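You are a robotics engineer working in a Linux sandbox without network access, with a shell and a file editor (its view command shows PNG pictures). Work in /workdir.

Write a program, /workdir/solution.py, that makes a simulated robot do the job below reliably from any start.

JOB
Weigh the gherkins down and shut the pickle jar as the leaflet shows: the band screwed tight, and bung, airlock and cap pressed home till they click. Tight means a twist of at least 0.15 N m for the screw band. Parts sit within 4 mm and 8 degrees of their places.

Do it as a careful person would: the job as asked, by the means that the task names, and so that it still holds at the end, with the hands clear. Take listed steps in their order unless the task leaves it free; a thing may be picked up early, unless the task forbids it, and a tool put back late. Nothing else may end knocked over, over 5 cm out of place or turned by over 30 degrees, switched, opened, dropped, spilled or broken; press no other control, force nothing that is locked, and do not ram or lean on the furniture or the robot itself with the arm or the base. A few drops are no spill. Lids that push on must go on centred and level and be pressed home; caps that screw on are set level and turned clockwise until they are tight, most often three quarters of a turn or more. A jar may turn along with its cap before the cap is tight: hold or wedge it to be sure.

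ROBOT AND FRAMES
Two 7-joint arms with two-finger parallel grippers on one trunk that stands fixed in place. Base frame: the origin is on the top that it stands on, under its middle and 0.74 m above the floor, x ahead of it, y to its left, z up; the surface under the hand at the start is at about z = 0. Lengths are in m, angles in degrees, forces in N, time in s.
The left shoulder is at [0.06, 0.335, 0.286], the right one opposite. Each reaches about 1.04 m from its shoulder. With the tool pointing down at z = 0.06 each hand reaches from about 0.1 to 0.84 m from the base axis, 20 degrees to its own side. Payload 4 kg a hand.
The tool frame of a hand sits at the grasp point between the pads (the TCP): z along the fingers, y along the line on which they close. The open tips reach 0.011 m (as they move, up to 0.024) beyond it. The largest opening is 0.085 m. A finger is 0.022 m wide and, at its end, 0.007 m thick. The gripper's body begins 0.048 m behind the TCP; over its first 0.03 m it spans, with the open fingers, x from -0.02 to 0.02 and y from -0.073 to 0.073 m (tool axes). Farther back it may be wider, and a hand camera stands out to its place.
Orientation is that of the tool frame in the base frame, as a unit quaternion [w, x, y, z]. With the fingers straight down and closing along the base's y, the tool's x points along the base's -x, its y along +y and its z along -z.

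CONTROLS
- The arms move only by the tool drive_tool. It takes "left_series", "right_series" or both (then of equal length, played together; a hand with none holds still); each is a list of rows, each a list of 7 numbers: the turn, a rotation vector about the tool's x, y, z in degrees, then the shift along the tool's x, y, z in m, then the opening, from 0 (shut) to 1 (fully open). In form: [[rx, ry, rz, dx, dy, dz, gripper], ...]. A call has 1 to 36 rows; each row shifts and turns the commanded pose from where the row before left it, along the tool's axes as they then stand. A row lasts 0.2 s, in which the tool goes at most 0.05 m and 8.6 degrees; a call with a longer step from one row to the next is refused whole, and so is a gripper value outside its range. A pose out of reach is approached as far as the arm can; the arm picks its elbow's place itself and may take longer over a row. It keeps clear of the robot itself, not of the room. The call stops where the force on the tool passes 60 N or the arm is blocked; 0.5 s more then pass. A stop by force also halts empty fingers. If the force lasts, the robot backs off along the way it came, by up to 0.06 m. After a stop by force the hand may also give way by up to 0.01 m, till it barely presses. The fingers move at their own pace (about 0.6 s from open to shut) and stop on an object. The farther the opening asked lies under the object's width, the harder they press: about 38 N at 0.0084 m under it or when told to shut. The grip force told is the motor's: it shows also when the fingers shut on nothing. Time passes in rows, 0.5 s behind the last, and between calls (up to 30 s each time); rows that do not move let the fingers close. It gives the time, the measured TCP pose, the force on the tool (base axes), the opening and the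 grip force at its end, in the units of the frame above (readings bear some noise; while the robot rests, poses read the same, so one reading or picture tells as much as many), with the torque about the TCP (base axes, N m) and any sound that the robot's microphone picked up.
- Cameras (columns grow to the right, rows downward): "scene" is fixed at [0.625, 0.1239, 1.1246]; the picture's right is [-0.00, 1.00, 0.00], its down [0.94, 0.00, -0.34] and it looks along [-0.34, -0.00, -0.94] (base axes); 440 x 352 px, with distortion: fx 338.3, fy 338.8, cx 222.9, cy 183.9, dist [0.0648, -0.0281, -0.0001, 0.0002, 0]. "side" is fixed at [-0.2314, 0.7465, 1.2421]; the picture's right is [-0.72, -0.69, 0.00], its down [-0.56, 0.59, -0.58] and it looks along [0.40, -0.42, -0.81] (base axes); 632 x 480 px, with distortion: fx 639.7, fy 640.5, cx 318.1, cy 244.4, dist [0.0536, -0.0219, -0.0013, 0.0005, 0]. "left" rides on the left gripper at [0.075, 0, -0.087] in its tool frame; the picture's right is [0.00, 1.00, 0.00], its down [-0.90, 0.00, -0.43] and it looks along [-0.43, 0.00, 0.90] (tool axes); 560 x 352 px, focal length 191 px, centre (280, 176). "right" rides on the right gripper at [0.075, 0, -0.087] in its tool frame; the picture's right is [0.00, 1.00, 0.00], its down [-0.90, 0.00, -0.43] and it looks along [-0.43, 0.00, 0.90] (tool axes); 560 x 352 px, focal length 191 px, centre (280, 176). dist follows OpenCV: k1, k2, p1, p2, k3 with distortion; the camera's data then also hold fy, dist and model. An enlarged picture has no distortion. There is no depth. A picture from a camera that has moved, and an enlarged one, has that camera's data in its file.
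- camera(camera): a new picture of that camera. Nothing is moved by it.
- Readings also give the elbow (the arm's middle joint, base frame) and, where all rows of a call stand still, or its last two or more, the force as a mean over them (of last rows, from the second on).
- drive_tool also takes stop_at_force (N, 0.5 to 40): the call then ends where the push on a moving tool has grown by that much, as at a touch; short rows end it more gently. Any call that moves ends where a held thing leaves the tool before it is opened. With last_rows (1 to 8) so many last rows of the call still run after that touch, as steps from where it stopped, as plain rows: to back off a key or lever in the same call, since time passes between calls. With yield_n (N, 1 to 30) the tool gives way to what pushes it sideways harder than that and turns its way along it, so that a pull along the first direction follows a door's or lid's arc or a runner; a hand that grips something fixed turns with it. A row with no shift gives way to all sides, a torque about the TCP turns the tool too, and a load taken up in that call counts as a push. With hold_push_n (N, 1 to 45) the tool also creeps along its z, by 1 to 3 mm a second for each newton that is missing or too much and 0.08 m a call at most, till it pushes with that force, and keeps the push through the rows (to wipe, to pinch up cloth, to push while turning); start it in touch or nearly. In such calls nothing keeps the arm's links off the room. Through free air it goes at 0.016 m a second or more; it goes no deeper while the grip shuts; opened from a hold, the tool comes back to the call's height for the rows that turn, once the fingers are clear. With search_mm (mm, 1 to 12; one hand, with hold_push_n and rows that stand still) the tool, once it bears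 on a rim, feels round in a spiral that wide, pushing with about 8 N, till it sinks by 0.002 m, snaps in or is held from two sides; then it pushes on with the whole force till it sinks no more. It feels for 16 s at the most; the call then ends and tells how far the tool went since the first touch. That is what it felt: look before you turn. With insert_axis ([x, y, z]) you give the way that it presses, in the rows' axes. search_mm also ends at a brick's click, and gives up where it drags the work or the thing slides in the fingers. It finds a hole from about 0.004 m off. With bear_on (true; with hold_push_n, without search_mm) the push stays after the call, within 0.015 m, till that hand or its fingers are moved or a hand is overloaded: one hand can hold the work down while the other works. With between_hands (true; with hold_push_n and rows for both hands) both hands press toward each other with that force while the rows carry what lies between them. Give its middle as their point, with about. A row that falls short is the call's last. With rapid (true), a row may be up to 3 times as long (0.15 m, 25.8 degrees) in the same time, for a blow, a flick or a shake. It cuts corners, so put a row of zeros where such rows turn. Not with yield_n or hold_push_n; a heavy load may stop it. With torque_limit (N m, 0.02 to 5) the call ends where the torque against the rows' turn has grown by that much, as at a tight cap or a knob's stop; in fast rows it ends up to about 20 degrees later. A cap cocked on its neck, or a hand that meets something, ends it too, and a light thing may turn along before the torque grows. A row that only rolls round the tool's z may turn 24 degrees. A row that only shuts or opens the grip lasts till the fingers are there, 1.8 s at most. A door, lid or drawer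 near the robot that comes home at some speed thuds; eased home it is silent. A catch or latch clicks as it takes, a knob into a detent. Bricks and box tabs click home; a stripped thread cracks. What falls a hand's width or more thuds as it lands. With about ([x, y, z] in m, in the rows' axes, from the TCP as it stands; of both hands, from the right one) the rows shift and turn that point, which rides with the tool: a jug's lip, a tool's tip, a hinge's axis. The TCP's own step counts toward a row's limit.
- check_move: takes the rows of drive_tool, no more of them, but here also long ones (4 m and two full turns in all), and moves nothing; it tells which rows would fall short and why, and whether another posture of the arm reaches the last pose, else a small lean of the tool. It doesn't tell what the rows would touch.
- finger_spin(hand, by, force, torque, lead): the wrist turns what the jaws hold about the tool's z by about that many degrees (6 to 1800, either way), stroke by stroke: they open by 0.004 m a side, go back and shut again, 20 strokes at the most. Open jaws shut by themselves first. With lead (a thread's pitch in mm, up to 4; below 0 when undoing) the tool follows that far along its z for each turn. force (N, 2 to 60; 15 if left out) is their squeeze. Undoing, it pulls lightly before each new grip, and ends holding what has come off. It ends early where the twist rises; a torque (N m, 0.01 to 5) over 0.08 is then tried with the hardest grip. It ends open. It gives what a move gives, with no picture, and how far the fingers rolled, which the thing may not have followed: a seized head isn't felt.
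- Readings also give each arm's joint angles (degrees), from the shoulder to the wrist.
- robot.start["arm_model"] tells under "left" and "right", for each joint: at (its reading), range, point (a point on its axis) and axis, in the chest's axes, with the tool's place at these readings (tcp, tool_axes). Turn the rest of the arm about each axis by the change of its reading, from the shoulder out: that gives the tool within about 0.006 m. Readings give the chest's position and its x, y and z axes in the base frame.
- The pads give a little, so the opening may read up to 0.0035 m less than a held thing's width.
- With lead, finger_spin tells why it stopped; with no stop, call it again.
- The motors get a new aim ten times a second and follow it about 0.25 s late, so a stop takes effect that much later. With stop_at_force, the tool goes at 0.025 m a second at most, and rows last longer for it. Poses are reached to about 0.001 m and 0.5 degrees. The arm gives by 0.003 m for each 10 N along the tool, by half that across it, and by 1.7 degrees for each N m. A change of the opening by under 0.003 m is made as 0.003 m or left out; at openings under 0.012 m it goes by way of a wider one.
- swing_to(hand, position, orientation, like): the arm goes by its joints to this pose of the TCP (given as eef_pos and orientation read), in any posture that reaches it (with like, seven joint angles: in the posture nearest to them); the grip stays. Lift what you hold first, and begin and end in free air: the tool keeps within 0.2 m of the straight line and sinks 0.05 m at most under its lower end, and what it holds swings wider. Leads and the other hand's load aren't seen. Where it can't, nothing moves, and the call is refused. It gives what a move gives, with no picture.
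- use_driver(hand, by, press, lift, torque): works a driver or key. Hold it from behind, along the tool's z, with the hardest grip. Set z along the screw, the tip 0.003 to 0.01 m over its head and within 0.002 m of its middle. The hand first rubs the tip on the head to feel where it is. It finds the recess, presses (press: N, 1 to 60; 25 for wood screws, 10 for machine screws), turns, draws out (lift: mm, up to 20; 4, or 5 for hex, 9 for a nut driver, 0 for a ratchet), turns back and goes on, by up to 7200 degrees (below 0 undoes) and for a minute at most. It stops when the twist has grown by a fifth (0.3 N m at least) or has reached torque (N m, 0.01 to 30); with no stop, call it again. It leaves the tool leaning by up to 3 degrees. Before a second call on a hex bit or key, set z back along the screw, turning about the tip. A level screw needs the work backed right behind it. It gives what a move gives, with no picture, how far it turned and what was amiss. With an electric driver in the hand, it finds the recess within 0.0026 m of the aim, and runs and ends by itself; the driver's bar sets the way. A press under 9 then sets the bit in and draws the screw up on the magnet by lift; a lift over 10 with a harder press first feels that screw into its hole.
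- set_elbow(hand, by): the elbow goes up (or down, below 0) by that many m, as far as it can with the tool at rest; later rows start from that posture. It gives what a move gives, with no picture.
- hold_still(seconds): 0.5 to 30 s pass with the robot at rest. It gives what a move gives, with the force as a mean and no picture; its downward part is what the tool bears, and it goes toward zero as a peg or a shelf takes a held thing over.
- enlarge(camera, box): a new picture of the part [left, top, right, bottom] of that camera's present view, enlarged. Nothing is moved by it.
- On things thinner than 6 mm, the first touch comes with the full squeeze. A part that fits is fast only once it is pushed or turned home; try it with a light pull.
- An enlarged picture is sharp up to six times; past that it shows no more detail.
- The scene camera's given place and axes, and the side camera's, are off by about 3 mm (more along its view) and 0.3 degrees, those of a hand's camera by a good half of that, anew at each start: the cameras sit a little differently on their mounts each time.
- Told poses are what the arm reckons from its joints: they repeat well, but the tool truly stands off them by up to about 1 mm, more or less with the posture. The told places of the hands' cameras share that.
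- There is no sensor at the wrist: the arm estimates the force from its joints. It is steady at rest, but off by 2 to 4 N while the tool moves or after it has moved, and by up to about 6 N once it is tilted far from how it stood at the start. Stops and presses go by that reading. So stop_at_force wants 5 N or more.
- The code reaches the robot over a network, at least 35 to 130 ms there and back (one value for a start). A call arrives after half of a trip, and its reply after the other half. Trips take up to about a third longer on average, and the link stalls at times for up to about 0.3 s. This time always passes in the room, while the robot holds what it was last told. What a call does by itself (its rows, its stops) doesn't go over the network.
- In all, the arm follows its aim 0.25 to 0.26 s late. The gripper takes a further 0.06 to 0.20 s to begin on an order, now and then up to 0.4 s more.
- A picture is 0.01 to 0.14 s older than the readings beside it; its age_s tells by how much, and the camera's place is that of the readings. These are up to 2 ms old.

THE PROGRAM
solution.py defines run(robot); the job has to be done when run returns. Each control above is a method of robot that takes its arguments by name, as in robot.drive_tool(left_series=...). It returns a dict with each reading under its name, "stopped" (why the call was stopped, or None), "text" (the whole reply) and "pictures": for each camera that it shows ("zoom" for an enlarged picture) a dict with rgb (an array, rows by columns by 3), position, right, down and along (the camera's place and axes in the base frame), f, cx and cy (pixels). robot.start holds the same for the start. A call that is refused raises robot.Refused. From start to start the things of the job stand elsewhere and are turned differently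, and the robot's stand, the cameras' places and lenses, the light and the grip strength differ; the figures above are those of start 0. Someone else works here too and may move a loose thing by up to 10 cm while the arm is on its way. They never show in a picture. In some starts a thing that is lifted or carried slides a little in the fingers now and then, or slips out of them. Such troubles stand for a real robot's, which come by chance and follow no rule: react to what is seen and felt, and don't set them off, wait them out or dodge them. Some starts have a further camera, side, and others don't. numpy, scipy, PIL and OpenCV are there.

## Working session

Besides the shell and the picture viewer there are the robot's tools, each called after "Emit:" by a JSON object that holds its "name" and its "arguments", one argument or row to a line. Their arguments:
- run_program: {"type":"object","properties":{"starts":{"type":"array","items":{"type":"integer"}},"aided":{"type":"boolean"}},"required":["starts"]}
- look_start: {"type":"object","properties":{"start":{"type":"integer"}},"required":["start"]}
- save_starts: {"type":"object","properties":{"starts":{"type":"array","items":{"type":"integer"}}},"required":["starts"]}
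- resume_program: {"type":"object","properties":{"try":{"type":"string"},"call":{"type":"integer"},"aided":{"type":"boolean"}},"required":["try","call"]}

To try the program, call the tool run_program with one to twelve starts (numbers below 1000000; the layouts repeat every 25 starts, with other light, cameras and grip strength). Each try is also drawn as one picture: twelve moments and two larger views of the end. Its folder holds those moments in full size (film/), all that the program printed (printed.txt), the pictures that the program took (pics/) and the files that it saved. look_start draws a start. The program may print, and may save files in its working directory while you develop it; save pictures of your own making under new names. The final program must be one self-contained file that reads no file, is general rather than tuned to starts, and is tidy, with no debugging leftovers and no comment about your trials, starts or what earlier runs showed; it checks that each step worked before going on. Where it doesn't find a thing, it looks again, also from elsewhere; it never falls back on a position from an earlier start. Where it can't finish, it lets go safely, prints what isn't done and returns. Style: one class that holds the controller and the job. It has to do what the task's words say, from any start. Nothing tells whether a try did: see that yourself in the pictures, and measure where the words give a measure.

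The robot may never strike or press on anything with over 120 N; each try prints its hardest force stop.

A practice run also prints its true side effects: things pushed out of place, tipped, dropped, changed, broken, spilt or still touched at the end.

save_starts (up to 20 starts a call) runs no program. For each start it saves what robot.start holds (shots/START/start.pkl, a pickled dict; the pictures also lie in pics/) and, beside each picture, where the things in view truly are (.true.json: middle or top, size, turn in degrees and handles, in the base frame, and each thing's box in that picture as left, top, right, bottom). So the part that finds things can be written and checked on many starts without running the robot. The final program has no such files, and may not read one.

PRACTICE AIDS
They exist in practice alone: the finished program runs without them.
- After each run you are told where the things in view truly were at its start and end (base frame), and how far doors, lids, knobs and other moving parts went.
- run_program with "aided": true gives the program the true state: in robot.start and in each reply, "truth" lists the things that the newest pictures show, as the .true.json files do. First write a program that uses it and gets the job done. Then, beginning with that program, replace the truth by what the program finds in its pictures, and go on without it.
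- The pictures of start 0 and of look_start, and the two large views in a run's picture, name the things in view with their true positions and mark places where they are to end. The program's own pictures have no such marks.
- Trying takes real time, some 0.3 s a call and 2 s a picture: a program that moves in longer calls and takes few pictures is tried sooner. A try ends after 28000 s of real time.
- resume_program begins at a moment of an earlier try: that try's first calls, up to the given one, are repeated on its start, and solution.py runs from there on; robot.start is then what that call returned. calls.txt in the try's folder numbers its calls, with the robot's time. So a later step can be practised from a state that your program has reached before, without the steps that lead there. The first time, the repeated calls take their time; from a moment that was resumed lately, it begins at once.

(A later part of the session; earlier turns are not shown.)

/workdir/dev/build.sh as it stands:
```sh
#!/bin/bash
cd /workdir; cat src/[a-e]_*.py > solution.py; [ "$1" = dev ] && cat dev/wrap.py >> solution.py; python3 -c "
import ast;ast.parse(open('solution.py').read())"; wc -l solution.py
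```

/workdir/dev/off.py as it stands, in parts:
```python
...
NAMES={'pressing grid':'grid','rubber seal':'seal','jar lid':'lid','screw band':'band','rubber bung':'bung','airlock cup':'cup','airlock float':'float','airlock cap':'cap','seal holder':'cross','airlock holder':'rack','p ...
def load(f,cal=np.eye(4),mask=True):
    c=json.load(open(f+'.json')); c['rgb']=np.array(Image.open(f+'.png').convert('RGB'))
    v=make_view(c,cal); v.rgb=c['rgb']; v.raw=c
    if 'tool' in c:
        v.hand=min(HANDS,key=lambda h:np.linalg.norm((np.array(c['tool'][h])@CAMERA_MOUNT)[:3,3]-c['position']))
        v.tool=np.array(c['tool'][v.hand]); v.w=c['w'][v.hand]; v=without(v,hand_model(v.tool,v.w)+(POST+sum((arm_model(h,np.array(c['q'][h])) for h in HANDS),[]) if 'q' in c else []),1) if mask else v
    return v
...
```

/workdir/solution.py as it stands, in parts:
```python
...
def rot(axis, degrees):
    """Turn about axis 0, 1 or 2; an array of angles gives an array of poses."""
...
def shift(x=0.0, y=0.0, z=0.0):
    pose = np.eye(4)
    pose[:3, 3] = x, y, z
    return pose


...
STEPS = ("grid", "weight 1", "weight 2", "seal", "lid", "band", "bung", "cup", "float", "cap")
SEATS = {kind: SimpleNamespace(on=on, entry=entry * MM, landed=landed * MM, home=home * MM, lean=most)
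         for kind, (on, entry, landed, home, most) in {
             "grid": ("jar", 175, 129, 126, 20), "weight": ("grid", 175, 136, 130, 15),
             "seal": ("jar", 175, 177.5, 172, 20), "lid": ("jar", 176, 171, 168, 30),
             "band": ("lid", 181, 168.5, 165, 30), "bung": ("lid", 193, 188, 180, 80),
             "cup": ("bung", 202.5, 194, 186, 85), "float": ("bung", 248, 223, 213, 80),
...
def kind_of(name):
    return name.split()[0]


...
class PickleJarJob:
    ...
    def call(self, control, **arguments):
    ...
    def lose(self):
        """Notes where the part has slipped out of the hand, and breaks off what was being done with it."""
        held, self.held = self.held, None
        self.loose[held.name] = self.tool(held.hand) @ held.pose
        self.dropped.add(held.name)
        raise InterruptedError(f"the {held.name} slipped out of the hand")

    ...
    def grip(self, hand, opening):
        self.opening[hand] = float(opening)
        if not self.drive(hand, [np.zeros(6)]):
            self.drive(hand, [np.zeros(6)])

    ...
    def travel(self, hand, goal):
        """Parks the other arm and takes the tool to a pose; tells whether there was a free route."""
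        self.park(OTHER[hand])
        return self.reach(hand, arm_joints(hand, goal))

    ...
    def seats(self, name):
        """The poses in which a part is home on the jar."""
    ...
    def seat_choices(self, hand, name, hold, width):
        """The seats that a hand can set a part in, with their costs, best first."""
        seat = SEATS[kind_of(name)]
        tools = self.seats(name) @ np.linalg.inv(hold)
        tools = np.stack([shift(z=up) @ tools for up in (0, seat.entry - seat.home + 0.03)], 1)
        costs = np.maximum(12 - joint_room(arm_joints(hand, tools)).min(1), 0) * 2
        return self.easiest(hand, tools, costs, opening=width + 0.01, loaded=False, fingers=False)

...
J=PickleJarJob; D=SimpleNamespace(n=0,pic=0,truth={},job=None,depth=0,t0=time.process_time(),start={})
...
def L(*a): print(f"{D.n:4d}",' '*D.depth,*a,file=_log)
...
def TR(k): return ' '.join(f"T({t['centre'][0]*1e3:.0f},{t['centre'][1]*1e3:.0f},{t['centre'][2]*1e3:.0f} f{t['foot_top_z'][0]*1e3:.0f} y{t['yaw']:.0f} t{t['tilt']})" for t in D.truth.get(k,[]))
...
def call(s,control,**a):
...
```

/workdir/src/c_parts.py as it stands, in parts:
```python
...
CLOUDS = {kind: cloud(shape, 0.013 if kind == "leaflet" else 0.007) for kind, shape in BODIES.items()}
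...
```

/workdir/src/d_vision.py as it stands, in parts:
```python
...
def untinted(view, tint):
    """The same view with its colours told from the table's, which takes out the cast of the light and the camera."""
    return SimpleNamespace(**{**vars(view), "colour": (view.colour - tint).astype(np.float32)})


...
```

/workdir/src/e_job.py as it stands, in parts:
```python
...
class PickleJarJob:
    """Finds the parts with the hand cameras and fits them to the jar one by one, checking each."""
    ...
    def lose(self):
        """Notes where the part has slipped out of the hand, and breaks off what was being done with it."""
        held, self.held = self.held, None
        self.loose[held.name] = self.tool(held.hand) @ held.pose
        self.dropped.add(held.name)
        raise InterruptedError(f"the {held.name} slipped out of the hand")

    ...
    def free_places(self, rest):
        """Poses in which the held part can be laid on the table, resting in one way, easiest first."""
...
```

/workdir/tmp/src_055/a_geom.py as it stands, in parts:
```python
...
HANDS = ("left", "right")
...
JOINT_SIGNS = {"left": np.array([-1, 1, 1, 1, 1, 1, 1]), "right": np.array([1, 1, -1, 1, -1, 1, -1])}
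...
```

```bash
cd /workdir; cat tmp/sl.py; grep -h "SLIP" runs/04[2-9]_*/log.txt runs/05[0-6]_*/log.txt | sed 's/slipped out of the hand//' | cut -c1-150 | wc -l; grep "SLIP" runs/04[2-9]_*/log.txt runs/05[0-6]_*/log.txt | sed 's/slipped out of the hand//;s/runs.//;s/.log.txt//' | cut -c1-150
```

```text
import glob,re,os
rows=[]
nruns=0
for d in sorted(glob.glob('/workdir/runs/0[2-5]*')):
    f=d+'/log.txt'
    if not os.path.exists(f): continue
    L=open(f).read().split('\n')
    if not any('= survey' in l for l in L): continue
    nruns+=1
    for i,l in enumerate(L):
        if 'SLIP' in l:
            name=re.search(r'the (\w+)',l).group(1)
            nxt=[m for m in L[i:i+400] if re.search(r'= (measure|inspect) ',m)]
            print(os.path.basename(d),l.split('SLIP')[0].strip(),name,re.findall(r'\(([-\d.,]+) y',l), '|', nxt[0].split('->')[1][:110] if nxt else None)
print(nruns)
28
042_start12: 128    SLIP swing_to the weight 2  ['(376.0,-53.5,266.4 y-178 t179.5)', '(227.9,-334.9,516.9 y-45 t160.3)']
042_start5:  73    SLIP swing_to the weight 1  ['(351.8,383.2,87.7 y92 t179.6)', '(227.7,-335.2,516.5 y-7 t159.9)']
042_start5:  88    SLIP drive_tool the weight 1  ['(342.4,390.6,81.2 y93 t179.6)', '(227.6,-335.0,516.5 y-7 t159.9)']
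042_start5: 153    SLIP swing_to the weight 2  ['(516.0,246.9,173.4 y60 t175.2)', '(226.8,-335.7,516.4 y-7 t159.9)']
042_start8: 366    SLIP swing_to the bung  ['(227.4,334.5,516.6 y6 t160.0)', '(247.5,-190.7,166.4 y136 t147.5)']
042_start9: 201     SLIP drive_tool the seal  ['(227.8,335.1,517.0 y53 t160.0)', '(528.7,-8.5,200.3 y30 t179.4)']
043_start31: 158    SLIP swing_to the seal  ['(227.8,335.1,517.2 y53 t159.9)', '(726.4,-129.6,97.2 y-33 t173.8)']
043_start31: 247    SLIP swing_to the band  ['(701.5,90.3,204.4 y-8 t159.1)', '(227.8,-335.4,517.2 y-16 t160.0)']
043_start35: 237    SLIP drive_tool the band  ['(227.7,335.2,516.8 y49 t160.1)', '(519.0,-369.2,84.8 y-0 t179.8)']
043_start37: 150    SLIP drive_tool the seal  ['(227.6,334.9,516.5 y-37 t159.9)', '(258.7,-441.6,47.1 y16 t172.0)']
043_start5: 178    SLIP swing_to the seal  ['(227.3,335.4,516.8 y-37 t159.9)', '(256.4,-36.7,227.9 y60 t179.3)']
043_start5: 242    SLIP swing_to the seal  ['(227.7,334.8,517.0 y26 t159.8)', '(450.0,-175.0,72.3 y74 t168.8)']
044_start33: 155    SLIP swing_to the seal  ['(196.1,-149.3,137.0 y-150 t173.6)', '(227.3,-335.0,516.7 y-53 t160.1)']
044_start33: 186    SLIP swing_to the seal  ['(304.7,-96.9,289.7 y-96 t179.2)', '(227.8,-335.1,516.7 y-77 t160.0)']
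044_start39: 176    SLIP swing_to the seal  ['(231.0,-92.2,192.0 y-165 t174.3)', '(227.3,-334.4,517.4 y-7 t160.0)']
044_start39: 231    SLIP drive_tool the lid  ['(227.9,335.1,516.5 y-19 t159.8)', '(474.4,-135.7,68.8 y30 t179.9)']
044_start42: 153    SLIP drive_tool the seal  ['(227.9,334.8,516.2 y-47 t160.0)', '(294.1,-354.7,55.8 y30 t160.1)']
044_start52: 442    SLIP swing_to the float  ['(227.7,334.4,516.4 y60 t159.9)', '(271.6,132.2,231.6 y7 t178.8)']
049_start18: 179    SLIP swing_to the seal  ['(220.7,-214.4,95.3 y24 t178.9)', '(227.5,-335.3,517.0 y47 t160.2)']
049_start51: 478    SLIP swing_to the cap  ['(312.9,247.4,95.8 y-15 t170.2)', '(228.2,-335.4,516.6 y-69 t160.1)']
049_start56: 361    SLIP drive_tool the bung  ['(330.4,235.7,67.9 y-15 t170.0)', '(227.6,-335.2,516.9 y-12 t159.9)']
049_start58: 222    SLIP swing_to the lid  ['(227.3,335.2,516.6 y-48 t160.0)', '(491.4,-90.0,186.2 y30 t179.7)']
056_start62: 154    SLIP swing_to the seal  ['(227.4,335.0,516.8 y-36 t160.1)', '(259.2,-441.1,57.6 y16 t172.2)']
056_start63:  90    SLIP swing_to the weight 1  ['(414.8,288.4,190.6 y-49 t175.2)', '(227.5,-334.9,516.8 y2 t160.0)']
056_start65:  91    SLIP swing_to the weight 1  ['(480.8,283.3,104.2 y-52 t179.0)', '(226.9,-335.1,516.7 y-53 t160.0)']
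056_start65: 411    SLIP drive_tool the bung  ['(380.8,132.1,62.9 y15 t175.0)', '(227.6,-335.0,516.9 y-71 t160.3)']
056_start65: 470    SLIP drive_tool the cup  ['(521.2,166.8,61.0 y-130 t150.8)', '(227.6,-335.0,516.9 y-71 t160.1)']
056_start66: 642    SLIP swing_to the cup  ['(227.4,334.8,516.7 y77 t159.8)', '(254.2,96.3,121.7 y-176 t161.5)']
```

```bash
cd /workdir; cp -r src tmp/src_059; cat > tmp/x_drop.py <<'E'

_lower=J.lower
def lower(s,name):
    if not hasattr(D,'todo'):
        D.rng=np.random.default_rng(int(s.robot.start['pictures']['scene']['rgb'].sum()))
        p=np.array([1,2,2,4,1.5,1.5,2,1.5,1.5,1.5]); D.todo=set(D.rng.choice(STEPS,4,replace=False,p=p/p.sum())); L('TODO',D.todo)
    if name in D.todo:
        D.todo.discard(name); hand=s.held.hand; seat=SEATS[kind_of(name)]
        order,_=s.seat_choices(hand,name,s.held.pose,s.held.width)
        r=0.075*np.sqrt(D.rng.uniform()); a=D.rng.uniform(0,6.283); up=D.rng.uniform(0.03,0.08)
        if len(order):
            goal=shift(r*np.cos(a),r*np.sin(a),max(seat.entry,0.2)+up-seat.home)@rot(2,0)@s.seats(name)[order[0]]@np.linalg.inv(s.held.pose)
            if s.travel(hand,goal):
                held=s.held; s.held=None; s.grip(hand,held.width+0.012); s.grip(hand,0); s.held=held
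                r_=s.call('enlarge',camera=hand,box=[0,0,560,352]); L('DROP',name,'r %.0f up %.0f'%(r*1e3,up*1e3),TR(kind_of(name)),TR('jar'))
                s.lose()
    return _lower(s,name)
J.lower=lower
E
dev/build.sh dev; cat tmp/x_drop.py >> solution.py
```

```text
1830 solution.py
```

Emit:
{"name": "run_program", "arguments": {
  "starts": [0,1,2,3,4,6,7,10,11,13,14,15],
  "aided": true
}}

```text
start 0: the program ran to its end; ended at 786 s after 238 calls; force stops 0; side effects: none; picture: runs/060_start0/film.png
truly, at the start (base frame, m): pressing grid middle [0.203, 0.29, 0.018], turned 108.0 degrees; marble weight middle [0.522, 0.323, 0.016], turned -157.0 degrees; marble weight middle [0.287, 0.504, 0.016], turned 6.0 degrees; rubber seal middle [0.162, -0.144, 0.002], turned 178.0 degrees; jar lid middle [0.479, -0.124, 0.013], turned 178.0 degrees; airlock float middle [0.194, 0.18, 0.022], turned 2.0 degrees; screw band middle [0.359, -0.322, 0.023], turned -98.0 degrees; rubber bung middle [0.485, 0.158, 0.011], turned -22.0 degrees; airlock cup middle [0.392, 0.485, 0.018], turned -101.0 degrees; airlock cap middle [0.184, 0.085, 0.012], turned -88.0 degrees; pickle jar middle [0.34, 0.1, 0.088], turned -90.0 degrees; seal holder middle [0.285, -0.07, 0.006], turned -45.0 degrees; leaflet middle [0.68, -0.001, 0.133], turned -94.0 degrees; airlock holder middle [0.43, 0.27, 0.01], turned -90.0 degrees
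truly, at the end (base frame, m): pressing grid middle [0.341, 0.099, 0.144], turned 106.0 degrees; marble weight middle [0.522, 0.323, 0.016], turned -157.0 degrees; marble weight middle [0.182, 0.06, 0.012], turned -70.0 degrees; rubber seal middle [0.162, -0.144, 0.002], turned 178.0 degrees; jar lid middle [0.479, -0.124, 0.013], turned 178.0 degrees; airlock float middle [0.194, 0.18, 0.022], turned 2.0 degrees; screw band middle [0.359, -0.322, 0.023], turned -98.0 degrees; rubber bung middle [0.485, 0.158, 0.011], turned -22.0 degrees; airlock cup middle [0.392, 0.485, 0.018], turned -101.0 degrees; airlock cap middle [0.18, 0.098, 0.012], turned -84.0 degrees
Stopped: the weight 1 could not be picked up
Not done: weight 1, weight 2, seal, lid, band, bung, cup, float, cap

start 1: the program did not end by itself; ended at 268 s after 140 calls; force stops 0; side effects: none; picture: runs/060_start1/film.png
truly, at the start (base frame, m): pressing grid middle [0.312, 0.506, 0.018], turned -46.0 degrees; marble weight middle [0.524, 0.259, 0.016], turned 73.0 degrees; marble weight middle [0.189, 0.209, 0.016], turned 34.0 degrees; rubber seal middle [0.224, -0.184, 0.009], turned 79.0 degrees; jar lid middle [0.487, -0.096, 0.013], turned -89.0 degrees; airlock float middle [0.457, 0.359, 0.022], turned -6.0 degrees; screw band middle [0.454, -0.404, 0.023], turned -33.0 degrees; rubber bung middle [0.507, 0.099, 0.011], turned 124.0 degrees; airlock cup middle [0.194, 0.069, 0.018], turned 154.0 degrees; airlock cap middle [0.309, 0.267, 0.012], turned -12.0 degrees; pickle jar middle [0.34, 0.0, 0.088], turned -90.0 degrees; airlock holder middle [0.43, 0.17, 0.01], turned -90.0 degrees; seal holder middle [0.27, -0.162, 0.006], turned -69.0 degrees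; leaflet middle [0.683, -0.024, 0.133], turned -87.0 degrees
truly, at the end (base frame, m): pressing grid middle [0.339, -0.001, 0.144], turned -101.0 degrees; marble weight middle [0.402, -0.161, 0.016], turned 60.0 degrees; marble weight middle [0.337, 0.029, 0.146], turned 93.0 degrees; rubber seal middle [0.224, -0.184, 0.009], turned 79.0 degrees; jar lid middle [0.487, -0.096, 0.013], turned -89.0 degrees; airlock float middle [0.457, 0.359, 0.022], turned -6.0 degrees; screw band middle [0.454, -0.404, 0.023], turned -33.0 degrees; rubber bung middle [0.507, 0.099, 0.011], turned 124.0 degrees; airlock cup middle [0.194, 0.069, 0.018], turned 154.0 degrees; airlock cap middle [0.309, 0.267, 0.012], turned -12.0 degrees; pickle jar middle [0.34, 0.0, 0.088], turned -90.0 degrees; seal holder middle [0.269, -0.161, 0.006], turned -68.0 degrees; leaflet middle [0.683, -0.024, 0.133], turned -87.0 degrees; airlock holder middle [0.43, 0.17, 0.01], turned -90.0 degrees

start 2: the program ran to its end; ended at 739 s after 432 calls; force stops 0; side effects: none; picture: runs/060_start2/film.png
truly, at the start (base frame, m): pressing grid middle [0.227, 0.095, 0.018], turned 90.0 degrees; marble weight middle [0.302, 0.393, 0.016], turned -105.0 degrees; marble weight middle [0.362, 0.254, 0.016], turned 168.0 degrees; rubber seal middle [0.214, -0.279, 0.009], turned 77.0 degrees; jar lid middle [0.455, -0.195, 0.013], turned -90.0 degrees; airlock float middle [0.172, 0.271, 0.022], turned -111.0 degrees; screw band middle [0.582, -0.351, 0.023], turned -170.0 degrees; rubber bung middle [0.235, 0.212, 0.011], turned 69.0 degrees; airlock cup middle [0.475, 0.027, 0.018], turned 50.0 degrees; airlock cap middle [0.355, 0.149, 0.012], turned -34.0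 degrees; pickle jar middle [0.34, -0.05, 0.088], turned -90.0 degrees; airlock holder middle [0.43, 0.12, 0.01], turned -90.0 degrees; leaflet middle [0.658, 0.052, 0.133], turned -92.0 degrees; seal holder middle [0.283, -0.237, 0.006], turned -69.0 degrees
truly, at the end (base frame, m): pressing grid middle [0.34, -0.049, 0.144], turned 78.0 degrees; marble weight middle [0.34, -0.078, 0.146], turned -90.0 degrees; marble weight middle [0.34, -0.021, 0.146], turned 91.0 degrees; rubber seal middle [0.34, -0.05, 0.174], turned 11.0 degrees; jar lid middle [0.34, -0.05, 0.18], turned -60.0 degrees; airlock float middle [0.172, 0.271, 0.022], turned -111.0 degrees; screw band middle [0.208, 0.137, 0.023], turned -173.0 degrees; rubber bung middle [0.238, 0.26, 0.011], turned -72.0 degrees; airlock cup middle [0.475, 0.027, 0.018], turned 50.0 degrees; airlock cap middle [0.355, 0.149, 0.012], turned -34.0 degrees
Stopped: the band was not found within reach
Not done: band, bung, cup, float, cap

start 3: the program ran to its end; ended at 476 s after 226 calls; force stops 0; side effects: none; picture: runs/060_start3/film.png
truly, at the start (base frame, m): pressing grid middle [0.279, -0.133, 0.018], turned 32.0 degrees; marble weight middle [0.508, 0.204, 0.016], turned 80.0 degrees; marble weight middle [0.237, 0.264, 0.016], turned -57.0 degrees; rubber seal middle [0.828, 0.007, 0.002], turned 34.0 degrees; jar lid middle [0.688, 0.178, 0.013], turned 3.0 degrees; airlock float middle [0.215, -0.022, 0.022], turned 169.0 degrees; screw band middle [0.875, 0.228, 0.023], turned -61.0 degrees; rubber bung middle [0.123, 0.015, 0.011], turned -56.0 degrees; airlock cup middle [0.491, -0.137, 0.018], turned -32.0 degrees; airlock cap middle [0.128, -0.115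, 0.012], turned -64.0 degrees; leaflet middle [0.541, 0.392, 0.133], turned -4.0 degrees; pickle jar middle [0.5, 0.04, 0.088], turned 0.0 degrees; airlock holder middle [0.33, 0.13, 0.01], turned 0.0 degrees; seal holder middle [0.67, -0.015, 0.006], turned 45.0 degrees
truly, at the end (base frame, m): pressing grid middle [0.498, 0.04, 0.144], turned 58.0 degrees; marble weight middle [0.508, 0.204, 0.016], turned 80.0 degrees; marble weight middle [0.527, 0.042, 0.146], turned 4.0 degrees; rubber seal middle [0.828, 0.007, 0.002], turned 34.0 degrees; jar lid middle [0.688, 0.178, 0.013], turned 3.0 degrees; airlock float middle [0.201, -0.035, 0.022], turned -157.0 degrees; screw band middle [0.875, 0.228, 0.023], turned -61.0 degrees; rubber bung middle [0.123, 0.015, 0.011], turned -56.0 degrees; airlock cup middle [0.491, -0.137, 0.018], turned -32.0 degrees; airlock cap middle [0.128, -0.115, 0.012], turned -64.0 degrees
Stopped: the weight 1 was not found within reach
Not done: weight 1, weight 2, seal, lid, band, bung, cup, float, cap

start 4: the program did not end by itself; ended at 393 s after 251 calls; force stops 0; side effects: pj band is still touched; picture: runs/060_start4/film.png
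truly, at the start (base frame, m): pressing grid middle [0.311, -0.166, 0.018], turned -132.0 degrees; marble weight middle [0.175, 0.267, 0.016], turned 136.0 degrees; marble weight middle [0.357, -0.035, 0.016], turned -24.0 degrees; rubber seal middle [0.684, -0.014, 0.014], turned 160.0 degrees; jar lid middle [0.66, 0.162, 0.013], turned 4.0 degrees; airlock float middle [0.281, -0.006, 0.022], turned 168.0 degrees; screw band middle [0.944, 0.049, 0.023], turned -66.0 degrees; rubber bung middle [0.36, 0.313, 0.011], turned 106.0 degrees; airlock cup middle [0.031, 0.109, 0.018], turned -155.0 degrees; airlock cap middle [0.172, 0.079, 0.012], turned 60.0 degrees; pickle jar middle [0.5, 0.04, 0.088], turned 0.0 degrees; airlock holder middle [0.33, 0.13, 0.01], turned 0.0 degrees; leaflet middle [0.612, 0.389, 0.133], turned 1.0 degrees; seal holder middle [0.67, -0.015, 0.006], turned 45.0 degrees
truly, at the end (base frame, m): pressing grid middle [0.501, 0.04, 0.144], turned -117.0 degrees; marble weight middle [0.474, 0.04, 0.146], turned -179.0 degrees; marble weight middle [0.529, 0.041, 0.146], turned 0.0 degrees; rubber seal middle [0.5, 0.039, 0.174], turned -138.0 degrees; jar lid middle [0.5, 0.04, 0.18], turned -9.0 degrees; airlock float middle [0.281, -0.006, 0.022], turned 168.0 degrees; screw band middle [0.944, 0.048, 0.053], turned -66.0 degrees; rubber bung middle [0.36, 0.313, 0.011], turned 106.0 degrees; airlock cup middle [0.031, 0.109, 0.018], turned -155.0 degrees; airlock cap middle [0.172, 0.079, 0.012], turned 60.0 degrees; seal holder middle [0.669, -0.017, 0.006], turned 45.0 degrees; pickle jar middle [0.5, 0.04, 0.088], turned 0.0 degrees

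start 6: the program ran to its end; ended at 1011 s after 591 calls; force stops 0; side effects: none; picture: runs/060_start6/film.png
truly, at the start (base frame, m): pressing grid middle [0.299, -0.199, 0.018], turned -163.0 degrees; marble weight middle [0.167, 0.002, 0.016], turned -100.0 degrees; marble weight middle [0.214, 0.146, 0.016], turned -18.0 degrees; rubber seal middle [0.78, -0.129, 0.002], turned 132.0 degrees; jar lid middle [0.67, 0.19, 0.013], turned 160.0 degrees; airlock float middle [0.198, -0.222, 0.022], turned -32.0 degrees; screw band middle [0.884, 0.219, 0.023], turned -177.0 degrees; rubber bung middle [0.33, 0.237, 0.011], turned 91.0 degrees; airlock cup middle [0.279, -0.018, 0.018], turned 132.0 degrees; airlock cap middle [0.429, -0.145, 0.012], turned -103.0 degrees; leaflet middle [0.444, 0.394, 0.133], turned 1.0 degrees; pickle jar middle [0.5, 0.04, 0.088], turned 0.0 degrees; airlock holder middle [0.33, 0.13, 0.01], turned 0.0 degrees
truly, at the end (base frame, m): pressing grid middle [0.51, 0.043, 0.144], turned -158.0 degrees; marble weight middle [0.484, 0.047, 0.146], turned 172.0 degrees; marble weight middle [0.539, 0.038, 0.146], turned -10.0 degrees; rubber seal middle [0.51, 0.042, 0.174], turned -30.0 degrees; jar lid middle [0.51, 0.042, 0.18], turned 135.0 degrees; airlock float middle [0.198, -0.222, 0.022], turned -32.0 degrees; screw band middle [0.509, 0.043, 0.181], turned 131.0 degrees; rubber bung middle [0.51, 0.042, 0.191], turned 39.0 degrees; airlock cup middle [0.463, 0.055, 0.201], turned 108.0 degrees; airlock cap middle [0.429, -0.145, 0.012], turned -103.0 degrees
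Stopped: the cup was not found within reach
Not done: cup, float, cap

start 7: the program ran to its end; ended at 579 s after 362 calls; force stops 0; side effects: none; picture: runs/060_start7/film.png
truly, at the start (base frame, m): pressing grid middle [0.151, 0.161, 0.018], turned -142.0 degrees; marble weight middle [0.351, 0.368, 0.016], turned 173.0 degrees; marble weight middle [0.598, 0.342, 0.016], turned 130.0 degrees; rubber seal middle [0.298, -0.217, 0.002], turned 56.0 degrees; jar lid middle [0.495, -0.013, 0.013], turned -96.0 degrees; airlock float middle [0.164, 0.338, 0.022], turned 15.0 degrees; screw band middle [0.503, -0.323, 0.023], turned -78.0 degrees; rubber bung middle [0.461, 0.09, 0.011], turned 73.0 degrees; airlock cup middle [0.493, 0.159, 0.018], turned -72.0 degrees; airlock cap middle [0.436, 0.399, 0.012], turned -45.0 degrees; pickle jar middle [0.34, 0.1, 0.088], turned -90.0 degrees; airlock holder middle [0.43, 0.27, 0.01], turned -90.0 degrees; seal holder middle [0.285, -0.07, 0.006], turned -45.0 degrees
truly, at the end (base frame, m): pressing grid middle [0.34, 0.099, 0.144], turned -169.0 degrees; marble weight middle [0.34, 0.128, 0.146], turned 90.0 degrees; marble weight middle [0.34, 0.072, 0.146], turned -90.0 degrees; rubber seal middle [0.339, 0.101, 0.174], turned 113.0 degrees; jar lid middle [0.385, 0.347, 0.016], turned 154.0 degrees; airlock float middle [0.164, 0.338, 0.022], turned 15.0 degrees; screw band middle [0.503, -0.323, 0.023], turned -78.0 degrees; rubber bung middle [0.461, 0.09, 0.011], turned 73.0 degrees; airlock cup middle [0.493, 0.159, 0.018], turned -72.0 degrees; airlock cap middle [0.436, 0.399, 0.012], turned -45.0 degrees
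Stopped: the lid was not found within reach
Not done: lid, band, bung, cup, float, cap

start 10: the simulator could not run this start; take another

start 11: the program ran to its end; ended at 727 s after 413 calls; force stops 0; side effects: none; picture: runs/060_start11/film.png
truly, at the start (base frame, m): pressing grid middle [0.519, 0.035, 0.018], turned 5.0 degrees; marble weight middle [0.526, 0.187, 0.016], turned 27.0 degrees; marble weight middle [0.35, 0.337, 0.016], turned 8.0 degrees; rubber seal middle [0.244, -0.217, 0.012], turned 103.0 degrees; jar lid middle [0.5, -0.113, 0.013], turned -104.0 degrees; airlock float middle [0.277, 0.238, 0.022], turned 43.0 degrees; screw band middle [0.434, -0.41, 0.023], turned -114.0 degrees; rubber bung middle [0.485, 0.383, 0.011], turned 116.0 degrees; airlock cup middle [0.349, 0.147, 0.018], turned 68.0 degrees; airlock cap middle [0.208, 0.126, 0.012], turned 68.0 degrees; pickle jar middle [0.34, 0.0, 0.088], turned -90.0 degrees; airlock holder middle [0.43, 0.17, 0.01], turned -90.0 degrees; seal holder middle [0.254, -0.193, 0.006], turned -52.0 degrees
truly, at the end (base frame, m): pressing grid middle [0.341, 0.0, 0.144], turned -10.0 degrees; marble weight middle [0.34, 0.028, 0.146], turned 92.0 degrees; marble weight middle [0.341, -0.027, 0.146], turned -89.0 degrees; rubber seal middle [0.34, -0.001, 0.174], turned -160.0 degrees; jar lid middle [0.34, -0.001, 0.18], turned -88.0 degrees; airlock float middle [0.277, 0.238, 0.022], turned 43.0 degrees; screw band middle [0.29, -0.429, 0.024], turned -153.0 degrees; rubber bung middle [0.485, 0.383, 0.011], turned 116.0 degrees; airlock cup middle [0.349, 0.147, 0.018], turned 68.0 degrees; airlock cap middle [0.208, 0.126, 0.012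], turned 68.0 degrees
Stopped: the band was not found within reach
Not done: band, bung, cup, float, cap

start 13: the program ran to its end; ended at 538 s after 288 calls; force stops 0; side effects: none; picture: runs/060_start13/film.png
truly, at the start (base frame, m): pressing grid middle [0.228, 0.242, 0.018], turned -106.0 degrees; marble weight middle [0.384, 0.468, 0.016], turned 175.0 degrees; marble weight middle [0.202, 0.392, 0.016], turned -68.0 degrees; rubber seal middle [0.148, -0.16, 0.009], turned 117.0 degrees; jar lid middle [0.41, -0.11, 0.013], turned -88.0 degrees; airlock float middle [0.192, 0.508, 0.022], turned -5.0 degrees; screw band middle [0.323, -0.355, 0.023], turned -174.0 degrees; rubber bung middle [0.133, 0.215, 0.011], turned 126.0 degrees; airlock cup middle [0.435, 0.048, 0.018], turned 97.0 degrees; airlock cap middle [0.141, 0.125, 0.012], turned -52.0 degrees; leaflet middle [0.606, 0.138, 0.133], turned -95.0 degrees; airlock holder middle [0.38, 0.22, 0.01], turned -90.0 degrees; pickle jar middle [0.29, 0.05, 0.088], turned -90.0 degrees; seal holder middle [0.205, -0.144, 0.006], turned -43.0 degrees
truly, at the end (base frame, m): pressing grid middle [0.291, 0.05, 0.144], turned -136.0 degrees; marble weight middle [0.291, 0.022, 0.146], turned -91.0 degrees; marble weight middle [0.287, 0.077, 0.152], turned 109.0 degrees; rubber seal middle [0.302, 0.036, 0.176], turned -145.0 degrees; jar lid middle [0.41, -0.11, 0.013], turned -88.0 degrees; airlock float middle [0.192, 0.508, 0.022], turned -5.0 degrees; screw band middle [0.323, -0.355, 0.023], turned -174.0 degrees; rubber bung middle [0.133, 0.215, 0.011], turned 126.0 degrees; airlock cup middle [0.435, 0.048, 0.018], turned 97.0 degrees; airlock cap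 middle [0.141, 0.125, 0.012], turned -52.0 degrees
Stopped: the seal was not found within reach
Not done: seal, lid, band, bung, cup, float, cap

start 14: the program ran to its end; ended at 848 s after 476 calls; force stops 0; side effects: none; picture: runs/060_start14/film.png
truly, at the start (base frame, m): pressing grid middle [0.152, 0.177, 0.018], turned 117.0 degrees; marble weight middle [0.622, 0.338, 0.016], turned 88.0 degrees; marble weight middle [0.498, 0.096, 0.016], turned -29.0 degrees; rubber seal middle [0.209, -0.191, 0.009], turned -105.0 degrees; jar lid middle [0.473, -0.137, 0.013], turned -91.0 degrees; airlock float middle [0.485, -0.038, 0.022], turned 68.0 degrees; screw band middle [0.595, -0.316, 0.023], turned 156.0 degrees; rubber bung middle [0.267, 0.253, 0.011], turned 47.0 degrees; airlock cup middle [0.178, 0.367, 0.018], turned -112.0 degrees; airlock cap middle [0.49, 0.429, 0.012], turned 165.0 degrees; pickle jar middle [0.34, 0.05, 0.088], turned -90.0 degrees; airlock holder middle [0.43, 0.22, 0.01], turned -90.0 degrees; seal holder middle [0.279, -0.133, 0.006], turned -40.0 degrees; leaflet middle [0.675, 0.04, 0.133], turned -92.0 degrees
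truly, at the end (base frame, m): pressing grid middle [0.342, 0.049, 0.144], turned 87.0 degrees; marble weight middle [0.341, 0.022, 0.146], turned -90.0 degrees; marble weight middle [0.342, 0.077, 0.146], turned 90.0 degrees; rubber seal middle [0.34, 0.051, 0.174], turned -149.0 degrees; jar lid middle [0.339, 0.05, 0.18], turned -61.0 degrees; airlock float middle [0.485, -0.038, 0.022], turned 68.0 degrees; screw band middle [0.106, -0.05, 0.023], turned -3.0 degrees; rubber bung middle [0.267, 0.253, 0.011], turned 47.0 degrees; airlock cup middle [0.178, 0.367, 0.018], turned -112.0 degrees; airlock cap middle [0.49, 0.429, 0.012], turned 165.0 degrees
Stopped: the band was not found within reach
Not done: band, bung, cup, float, cap

start 15: the program ran to its end; ended at 720 s after 375 calls; force stops 0; side effects: none; picture: runs/060_start15/film.png
truly, at the start (base frame, m): pressing grid middle [0.295, 0.169, 0.018], turned -174.0 degrees; marble weight middle [0.474, 0.325, 0.016], turned 134.0 degrees; marble weight middle [0.157, 0.19, 0.016], turned 88.0 degrees; rubber seal middle [0.1, -0.127, 0.009], turned -3.0 degrees; jar lid middle [0.505, 0.001, 0.013], turned 110.0 degrees; airlock float middle [0.367, 0.431, 0.022], turned 167.0 degrees; screw band middle [0.405, -0.409, 0.023], turned -69.0 degrees; rubber bung middle [0.38, 0.132, 0.011], turned 1.0 degrees; airlock cup middle [0.516, 0.16, 0.018], turned 156.0 degrees; airlock cap middle [0.229, 0.269, 0.012], turned 160.0 degrees; pickle jar middle [0.34, 0.0, 0.088], turned -90.0 degrees; airlock holder middle [0.43, 0.17, 0.01], turned -90.0 degrees; leaflet middle [0.711, 0.029, 0.133], turned -90.0 degrees
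truly, at the end (base frame, m): pressing grid middle [0.34, -0.002, 0.144], turned 156.0 degrees; marble weight middle [0.341, -0.03, 0.146], turned -89.0 degrees; marble weight middle [0.341, 0.025, 0.146], turned 90.0 degrees; rubber seal middle [0.34, 0.001, 0.174], turned 13.0 degrees; jar lid middle [0.34, 0.001, 0.18], turned 110.0 degrees; airlock float middle [0.367, 0.431, 0.022], turned 167.0 degrees; screw band middle [0.474, -0.223, 0.024], turned 89.0 degrees; rubber bung middle [0.38, 0.132, 0.011], turned 1.0 degrees; airlock cup middle [0.516, 0.16, 0.018], turned 156.0 degrees; airlock cap middle [0.229, 0.269, 0.012], turned 160.0 degrees
Stopped: the band was not found within reach
Not done: band, bung, cup, float, cap
```

```bash
cd /workdir; for s in 1 4; do echo == $s; tail -n 4 runs/060_start$s/log.txt | cut -c1-200; tail -n 5 runs/060_start$s/printed.txt; tail -n 2 runs/060_start$s/calls.txt | cut -c1-200; done; ls runs/060_start10 | head; tail -n 3 runs/060_start10/log.txt | cut -c1-200; free -g; nproc; grep -h "DROP\|END" runs/060_start{0,1,2,3,4,6,7,10,11,13,14,15}/log.txt | cut -c1-200
```

```text
== 1
 140        c weight 2 []
 140        c weight 2 [(0.0, [380.0, 24.0])]
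 140        c weight 2 []
 140        c weight 2 []
139 267.7 s hold_still
140 267.8 s enlarge
== 4
 251    = plan band -> (2.94,right,126) 
 251    = plan band -> (12.49,left,130) 
 251    = plan band -> (5.776,right,11) 
 251    = plan band -> (11.21,left,131) 
250 392.8 s hold_still
251 392.8 s enlarge
log.txt
pics
printed.txt
solution.py
state108.pkl
state43.pkl
state75.pkl
v10.json
v10.png
v103.json
 119        f v119 [2.0, 2.0, 4.0, 4.0, 4.0, 4.0] su 0.41 [ 0.1  0.1  0.1 -0.4  0.2  0.9]
 119    = measure left weight 1 -> False (290.5,-51.0,159.5 y3 t159.4)T(292,102,16 f0 y15 t0) T(419,385,16 f0 y99 t0)
 119    { search weight 1 .
               total        used        free      shared  buff/cache   available
Mem:               3           0           3           0           0           3
Swap:              0           0           0
2
  61   DROP grid r 35 up 71 T(305,102,193 f175 y106 t0) T(340,100,88 f0 y-90 t0)
 115   DROP weight 1 r 55 up 31 T(522,323,16 f0 y-157 t0) T(182,60,12 f-12 y-70 t132) T(340,100,88 f0 y-90 t0)
 238  END ['grid'] t 785.8 cpu 484.067980901
 129   DROP weight 2 r 32 up 42 T(402,-161,16 f0 y60 t0) T(337,29,146 f130 y93 t0) T(340,0,88 f0 y-90 t0)
 184   DROP seal r 25 up 79 T(226,97,2 f0 y43 t180) T(340,-50,88 f0 y-90 t0)
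 282   DROP band r 18 up 66 T(208,138,23 f-2 y-173 t178) T(340,-50,88 f0 y-90 t0)
 432  END ['grid', 'weight 1', 'weight 2', 'seal', 'lid'] t 739.4 cpu 165.30664021299998
  60   DROP grid r 65 up 66 T(233,28,18 f0 y29 t0) T(500,40,88 f0 y0 t0)
 157   DROP weight 1 r 38 up 50 T(508,204,16 f0 y80 t0) T(527,42,146 f130 y4 t180) T(500,40,88 f0 y0 t0)
 226  END ['grid'] t 476.1 cpu 284.472175659
 126   DROP weight 2 r 45 up 54 T(475,40,146 f130 y-178 t0) T(642,33,22 f-1 y49 t27) T(500,40,88 f0 y0 t0)
 193   DROP seal r 52 up 55 T(635,-121,9 f0 y-79 t174) T(500,40,88 f0 y0 t0)
 438   DROP bung r 36 up 46 T(525,10,191 f180 y98 t0) T(509,44,88 f0 y-12 t0)
 529   DROP cup r 39 up 78 T(463,55,201 f175 y108 t92) T(509,43,88 f0 y-11 t0)
 591  END ['grid', 'weight 1', 'weight 2', 'seal', 'lid', 'band', 'bung'] t 1010.6 cpu 166.48264556799998
 181   DROP seal r 57 up 38 T(436,-31,15 f-2 y98 t167) T(340,100,88 f0 y-90 t0)
 248   DROP lid r 71 up 37 T(385,347,16 f-15 y154 t166) T(340,100,88 f0 y-90 t0)
 362  END ['grid', 'weight 1', 'weight 2', 'seal'] t 579.1 cpu 104.734798709
 108   DROP weight 1 r 32 up 42 T(292,102,16 f0 y15 t0) T(419,385,16 f0 y99 t0) T(290,-50,88 f0 y-90 t0)
 272   DROP band r 45 up 48 T(290,-429,24 f-19 y-153 t161) T(340,0,88 f0 y-90 t0)
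 413  END ['grid', 'weight 1', 'weight 2', 'seal', 'lid'] t 726.8 cpu 185.233980191
 182   DROP weight 2 r 22 up 32 T(291,22,146 f130 y-91 t0) T(287,77,152 f125 y109 t73) T(290,50,88 f0 y-90 t0)
 226   DROP seal r 14 up 75 T(302,36,176 f166 y-145 t6) T(290,50,88 f0 y-90 t0)
 288  END ['grid', 'weight 1', 'weight 2'] t 538.1 cpu 100.99164614799999
 135   DROP weight 1 r 47 up 66 T(622,338,16 f0 y88 t0) T(247,29,16 f0 y40 t0) T(340,50,88 f0 y-90 t0)
 231   DROP seal r 66 up 70 T(157,-7,2 f0 y144 t180) T(340,50,88 f0 y-90 t0)
 387   DROP band r 39 up 60 T(106,-50,23 f-1 y-3 t179) T(340,50,88 f0 y-90 t0)
 476  END ['grid', 'weight 1', 'weight 2', 'seal', 'lid'] t 847.9 cpu 229.324721777
 158   DROP weight 2 r 40 up 39 T(370,-138,16 f0 y-37 t0) T(341,25,146 f130 y90 t0) T(340,0,88 f0 y-90 t0)
 292   DROP band r 52 up 33 T(474,-223,24 f-19 y89 t161) T(340,0,88 f0 y-90 t0)
 375  END ['grid', 'weight 1', 'weight 2', 'seal', 'lid'] t 719.6 cpu 170.435023847
```

```bash
cd /workdir; dmesg 2>/dev/null | tail -n 5 | cut -c1-200; cat /sys/fs/cgroup/memory.events /sys/fs/cgroup/memory.max /sys/fs/cgroup/memory.peak 2>/dev/null; cat src/a_geom.py
```

```text
"""Weighs the gherkins down and shuts the pickle jar, as its leaflet shows.

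Lengths are in metres unless a name or a note says millimetres, angles are in
degrees, and poses are 4 x 4 matrices in the robot's base frame.
"""
import heapq
from contextlib import suppress
from functools import partial
from itertools import product
from operator import itemgetter
from types import SimpleNamespace

import cv2
import numpy as np
from scipy.spatial import cKDTree
from scipy.spatial.transform import Rotation

MM = 0.001
HANDS = ("left", "right")
OTHER = {"left": "right", "right": "left"}


# ---------------------------------------------------------------- geometry

def rot(axis, degrees):
    """Turn about axis 0, 1 or 2; an array of angles gives an array of poses."""
    angle = np.radians(np.asarray(degrees, float))
    pose = np.broadcast_to(np.eye(4), angle.shape + (4, 4)).copy()
    i, j = (axis + 1) % 3, (axis + 2) % 3
    pose[..., i, i] = pose[..., j, j] = np.cos(angle)
    pose[..., j, i] = np.sin(angle)
    pose[..., i, j] = -np.sin(angle)
    return pose


def shift(x=0.0, y=0.0, z=0.0):
    pose = np.eye(4)
    pose[:3, 3] = x, y, z
    return pose


def swivel(point, degrees):
    """Turn about the upright through a point."""
    return shift(*point) @ rot(2, degrees) @ shift(*-point)


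def screw(step):
    """Pose from a shift and a rotation vector in degrees."""
    pose = shift(*step[:3])
    pose[:3, :3] = cv2.Rodrigues(np.radians(np.asarray(step[3:], float)))[0]
    return pose


def between(a, b):
    """Shift and rotation vector that lead from pose a to pose b, in a's axes."""
    step = np.linalg.inv(a) @ b
    turn = Rotation.from_matrix(step[:3, :3]).as_rotvec(degrees=True)
    return np.r_[step[:3, 3], turn]


def line(a, b, pace=0.04, turn=7.0):
    """Evenly spaced poses on the straight way from a to b, without a."""
    step = between(a, b)
    count = int(max(np.linalg.norm(step[:3]) / pace, np.linalg.norm(step[3:]) / turn)) + 1
    return [a @ screw(step * (i + 1) / count) for i in range(count)]


def apply(pose, points):
    return np.asarray(points) @ pose[:3, :3].T + pose[:3, 3]


def wrap(degrees, period=360.0):
    return (degrees + period / 2) % period - period / 2


def heading(vector):
    return np.degrees(np.arctan2(vector[1], vector[0]))


def lean(pose):
    """Angle between a pose's z axis and straight up."""
    return np.degrees(np.arccos(np.clip(pose[2, 2], -1, 1)))


def spins(count=24):
    return rot(2, np.arange(count) * 360 / count)


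def circle(pose, radius, count=24):
    return (pose @ spins(count) @ [radius, 0, 0, 1])[:, :3]


def apart(a, b):
    """Distance between two poses, seen from above."""
    return float(np.hypot(*(a[:2, 3] - b[:2, 3])))


# ---------------------------------------------------------------- the robot

SHOULDER = {"left": np.array([0.06, 0.335, 0.286]), "right": np.array([0.06, -0.335, 0.286])}
JOINT_SIGNS = {"left": np.array([-1, 1, 1, 1, 1, 1, 1]), "right": np.array([1, 1, -1, 1, -1, 1, -1])}
UPPER_ARM, FOREARM, HAND_LENGTH = 0.4208, 0.3143, 0.3095
JOINT_LOW = np.array([-150, -60, -90, 20, -140, 12, -168])
JOINT_HIGH = np.array([150, 110, 90, 142, 140, 113, 168])
PARKED = np.array([0.0, -30, 0, 90, 0, 100, 0])
FULL_OPENING = 0.085
GRASP_ROOM = 0.014
TOOL_DOWN = rot(1, 180)
CAMERA_MOUNT = shift(0.075, 0, -0.0877) @ rot(1, -25.5) @ rot(2, 90)
HAND_LENS = np.array([[191.2, 0, 280], [0, 191.2, 176], [0, 0, 1]])
HAND_PICTURE = (560, 352)


def arm_frames(hand, joints):
    """Elbow, wrist and tool poses for joint angles that all count about +z or +y."""
    q = np.moveaxis(np.asarray(joints, float), -1, 0)
    elbow = shift(*SHOULDER[hand]) @ rot(2, q[0]) @ rot(1, q[1]) @ rot(2, q[2]) @ shift(z=UPPER_ARM)
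    wrist = elbow @ rot(1, q[3]) @ rot(2, q[4]) @ shift(z=FOREARM)
    return elbow, wrist, wrist @ rot(1, q[5]) @ rot(2, q[6] + 180) @ shift(z=HAND_LENGTH)


def arm_joints(hand, tool):
    """Joint angles that put the tool at these poses with the elbow straight up."""
    tool = np.asarray(tool)
    x, y, z = np.moveaxis(tool[..., :3, 3] - HAND_LENGTH * tool[..., :3, 2] - SHOULDER[hand], -1, 0)
    cosine = (x * x + y * y + z * z - UPPER_ARM ** 2 - FOREARM ** 2) / (2 * UPPER_ARM * FOREARM)
    bend = np.arccos(np.clip(cosine, -1, 1))
    rise = np.arctan2(np.hypot(x, y), z) - np.arctan2(FOREARM * np.sin(bend), UPPER_ARM + FOREARM * np.cos(bend))
    swing = np.arctan2(y, x)
    rest = rot(1, -np.degrees(rise + bend)) @ rot(2, -np.degrees(swing)) @ tool
    return np.degrees(np.stack([
        swing, rise, 0 * rise, bend, np.arctan2(rest[..., 1, 2], rest[..., 0, 2]),
        np.arccos(np.clip(rest[..., 2, 2], -1, 1)), np.arctan2(-rest[..., 2, 1], rest[..., 2, 0])], -1))


def joint_room(joints):
    """Degrees left to the nearest limit; below zero the pose is out of reach."""
    return np.minimum(joints - JOINT_LOW, JOINT_HIGH - joints).min(-1)


def strain(hand, tool):
    """How awkward these tool poses are for an arm; endless where they are out of reach."""
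    joints = arm_joints(hand, tool)
    room = joint_room(joints)
    across = np.maximum(-np.sign(SHOULDER[hand][1]) * tool[..., 1, 3], 0)
    awkward = 0.4 * np.maximum(20 - room, 0) + 0.03 * np.abs(joints[..., 4]) + 0.01 * np.abs(joints[..., 6])
    return np.where(room > 0, awkward + 0.05 * np.maximum(60 - joints[..., 3], 0) + 40 * across, np.inf)


def detours(hand, joints):
    """Postures near a given one that take the hand up, back or aside, out of the way of things."""
    tool = arm_frames(hand, joints)[2]
    tools = [shift(z=up) @ tool for up in (0.03, 0.07, 0.14, 0.24)] + [tool @ shift(z=-back) for back in (0.06, 0.14)]
    tools += [shift(*place) @ tool for aside, up in ((0.05, 0.05), (0.16, 0.06), (0.1, 0.2))
              for place in circle(shift(z=up), aside, 6)]
    folded = [joints + part * (PARKED - joints) * [0, 1, 1, 1, 1, 1, 0] for part in (0.3, 0.6, 1.0)]
    return [posture for posture in [*arm_joints(hand, np.array(tools)), *folded] if joint_room(posture) > -3]


def tip_reach(opening):
    """How far the finger tips stand out beyond the TCP at this opening."""
    return 0.011 + np.sqrt(0.05715 ** 2 - (opening / 2 - 0.0049) ** 2) - 0.0437


def tip_height(tools, width):
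    """How high the finger tips stay while they shut on a thing of this width."""
    half = (width + GRASP_ROOM) / 2 + 0.007
    return (tools[:, 2, 3] + tools[:, 2, 2] * (tip_reach(width) - 0.0043) - 0.0043
            - 0.0066 * np.abs(tools[:, 2, 0]) - half * np.abs(tools[:, 2, 1]))


def hand_balls(opening):
    """Balls (x, y, z, radius) that cover the hand, in the tool frame; the pads come first."""
    tip, half = tip_reach(opening), opening / 2
    balls = [(x, side * (half + 0.0035), tip - back, 0.0055)
             for side in (-1, 1) for x in (-0.006, 0.006) for back in (0.0055, 0.016, 0.027)]
    for side in (-1, 1):
        balls += [(0, side * (half + 0.006), tip - 0.044, 0.016),
                  (0, side * (half * 0.8 + 0.02), tip - 0.066, 0.022),
                  (0, side * (half * 0.2 + 0.044), -0.07, 0.023),
                  (0.05, side * 0.025, -0.165, 0.034)]
    balls += [(0.075, 0, -0.1, 0.032)]
    balls += [(0, 0, -back, 0.048) for back in (0.1, 0.14, 0.18, 0.22, 0.26, 0.31)]
    return np.array(balls)


PAD_BALLS = 12


def arm_balls(hand, joints, carried):
    """Balls that cover the arm in each posture: those given in the tool frame, then the links."""
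    elbow, wrist, tool = arm_frames(hand, np.atleast_2d(joints))
    elbow, wrist = elbow[:, None, :3, 3], wrist[:, None, :3, 3]
    along = np.linspace(0.2, 1, 5)[:, None]
    centres = np.concatenate([carried[:, :3] @ tool[:, :3, :3].transpose(0, 2, 1) + tool[:, None, :3, 3],
                              wrist + along * (elbow - wrist),
                              SHOULDER[hand] + along * (elbow - SHOULDER[hand])], 1)
    return centres, np.r_[carried[:, 3], np.full(10, 0.058)]
```

```bash
cd /workdir; cat > tmp/job.py <<'E'
exec(open('/workdir/dev/off.py').read())
exec(open('/workdir/src/e_job.py').read())
import pickle,resource
def job_at(run,n):
    c=json.load(open(f'/workdir/runs/{run}/v{n}.json'))
    j=PickleJarJob.__new__(PickleJarJob); j.loose={k:np.array(p) for k,p in c['loose'].items()}; j.built={k:np.array(p) for k,p in c['built'].items()}
    j.tint=pickle.load(open(sorted(glob.glob(f'/workdir/runs/{run}/state*.pkl'))[0],'rb'))['tint']
    j.readings={}; j.opening=dict(c['w']); j.gherkins=90.; j.dropped=set()
    for h in HANDS:
        T=np.array(c['tool'][h]); j.readings[h+'_eef_pos']=T[:3,3]; j.readings[h+'_orientation']=np.roll(Rotation.from_matrix(T[:3,:3]).as_quat(),1)
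        j.readings[h+'_joint angles']=np.array(c['q'][h])*JOINT_SIGNS[h]; j.readings[h+'_opening']=c['w'][h]
    j.held=c['held'] and SimpleNamespace(hand=c['camera'],name=c['held'][0],pose=np.array(c['held'][1]),width=c['w'][c['camera']])
    v=untinted(load(f'/workdir/runs/{run}/v{n}',np.array(c['cal'])),j.tint[c['camera']])
    return j,v,c
def rss(): return resource.getrusage(0).ru_maxrss//1024
def TR(c,k): return [(t['centre'],t['yaw'],t['tilt']) for t in c['truth'] if NAMES[t['name']]==k]
E
cat > tmp/t1.py <<'E'
exec(open('/workdir/tmp/job.py').read())
j,v,c=job_at('060_start4',251); print(rss(),{k:len(p) for k,p in CLOUDS.items()})
t=time.time(); p=j.free_places(np.eye(4)); print(len(p),rss(),time.time()-t)
E
python tmp/t1.py; ls /proc | grep -c '^[0-9]'; ps aux --sort=-rss | head -4 | cut -c1-160
```

```text
103 {'jar': 2333, 'grid': 362, 'weight': 182, 'seal': 128, 'lid': 616, 'band': 642, 'bung': 60, 'cup': 204, 'float': 58, 'cap': 109, 'cross': 318, 'rack': 446, 'leaflet': 3517}
137 342 0.6312861442565918
79
USER       PID %CPU %MEM    VSZ   RSS TTY      STAT START   TIME COMMAND
root         1  0.3  0.3  67356 14760 ?        S<Ll 05:50   3:40 /process_api --firecracker-init --addr 0.0.0.0:2024 --max-ws-buffer-size 32768 --block-local-co
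agent    13258  0.0  0.1   7112  4232 ?        R    21:43   0:00 ps aux --sort=-rss
```

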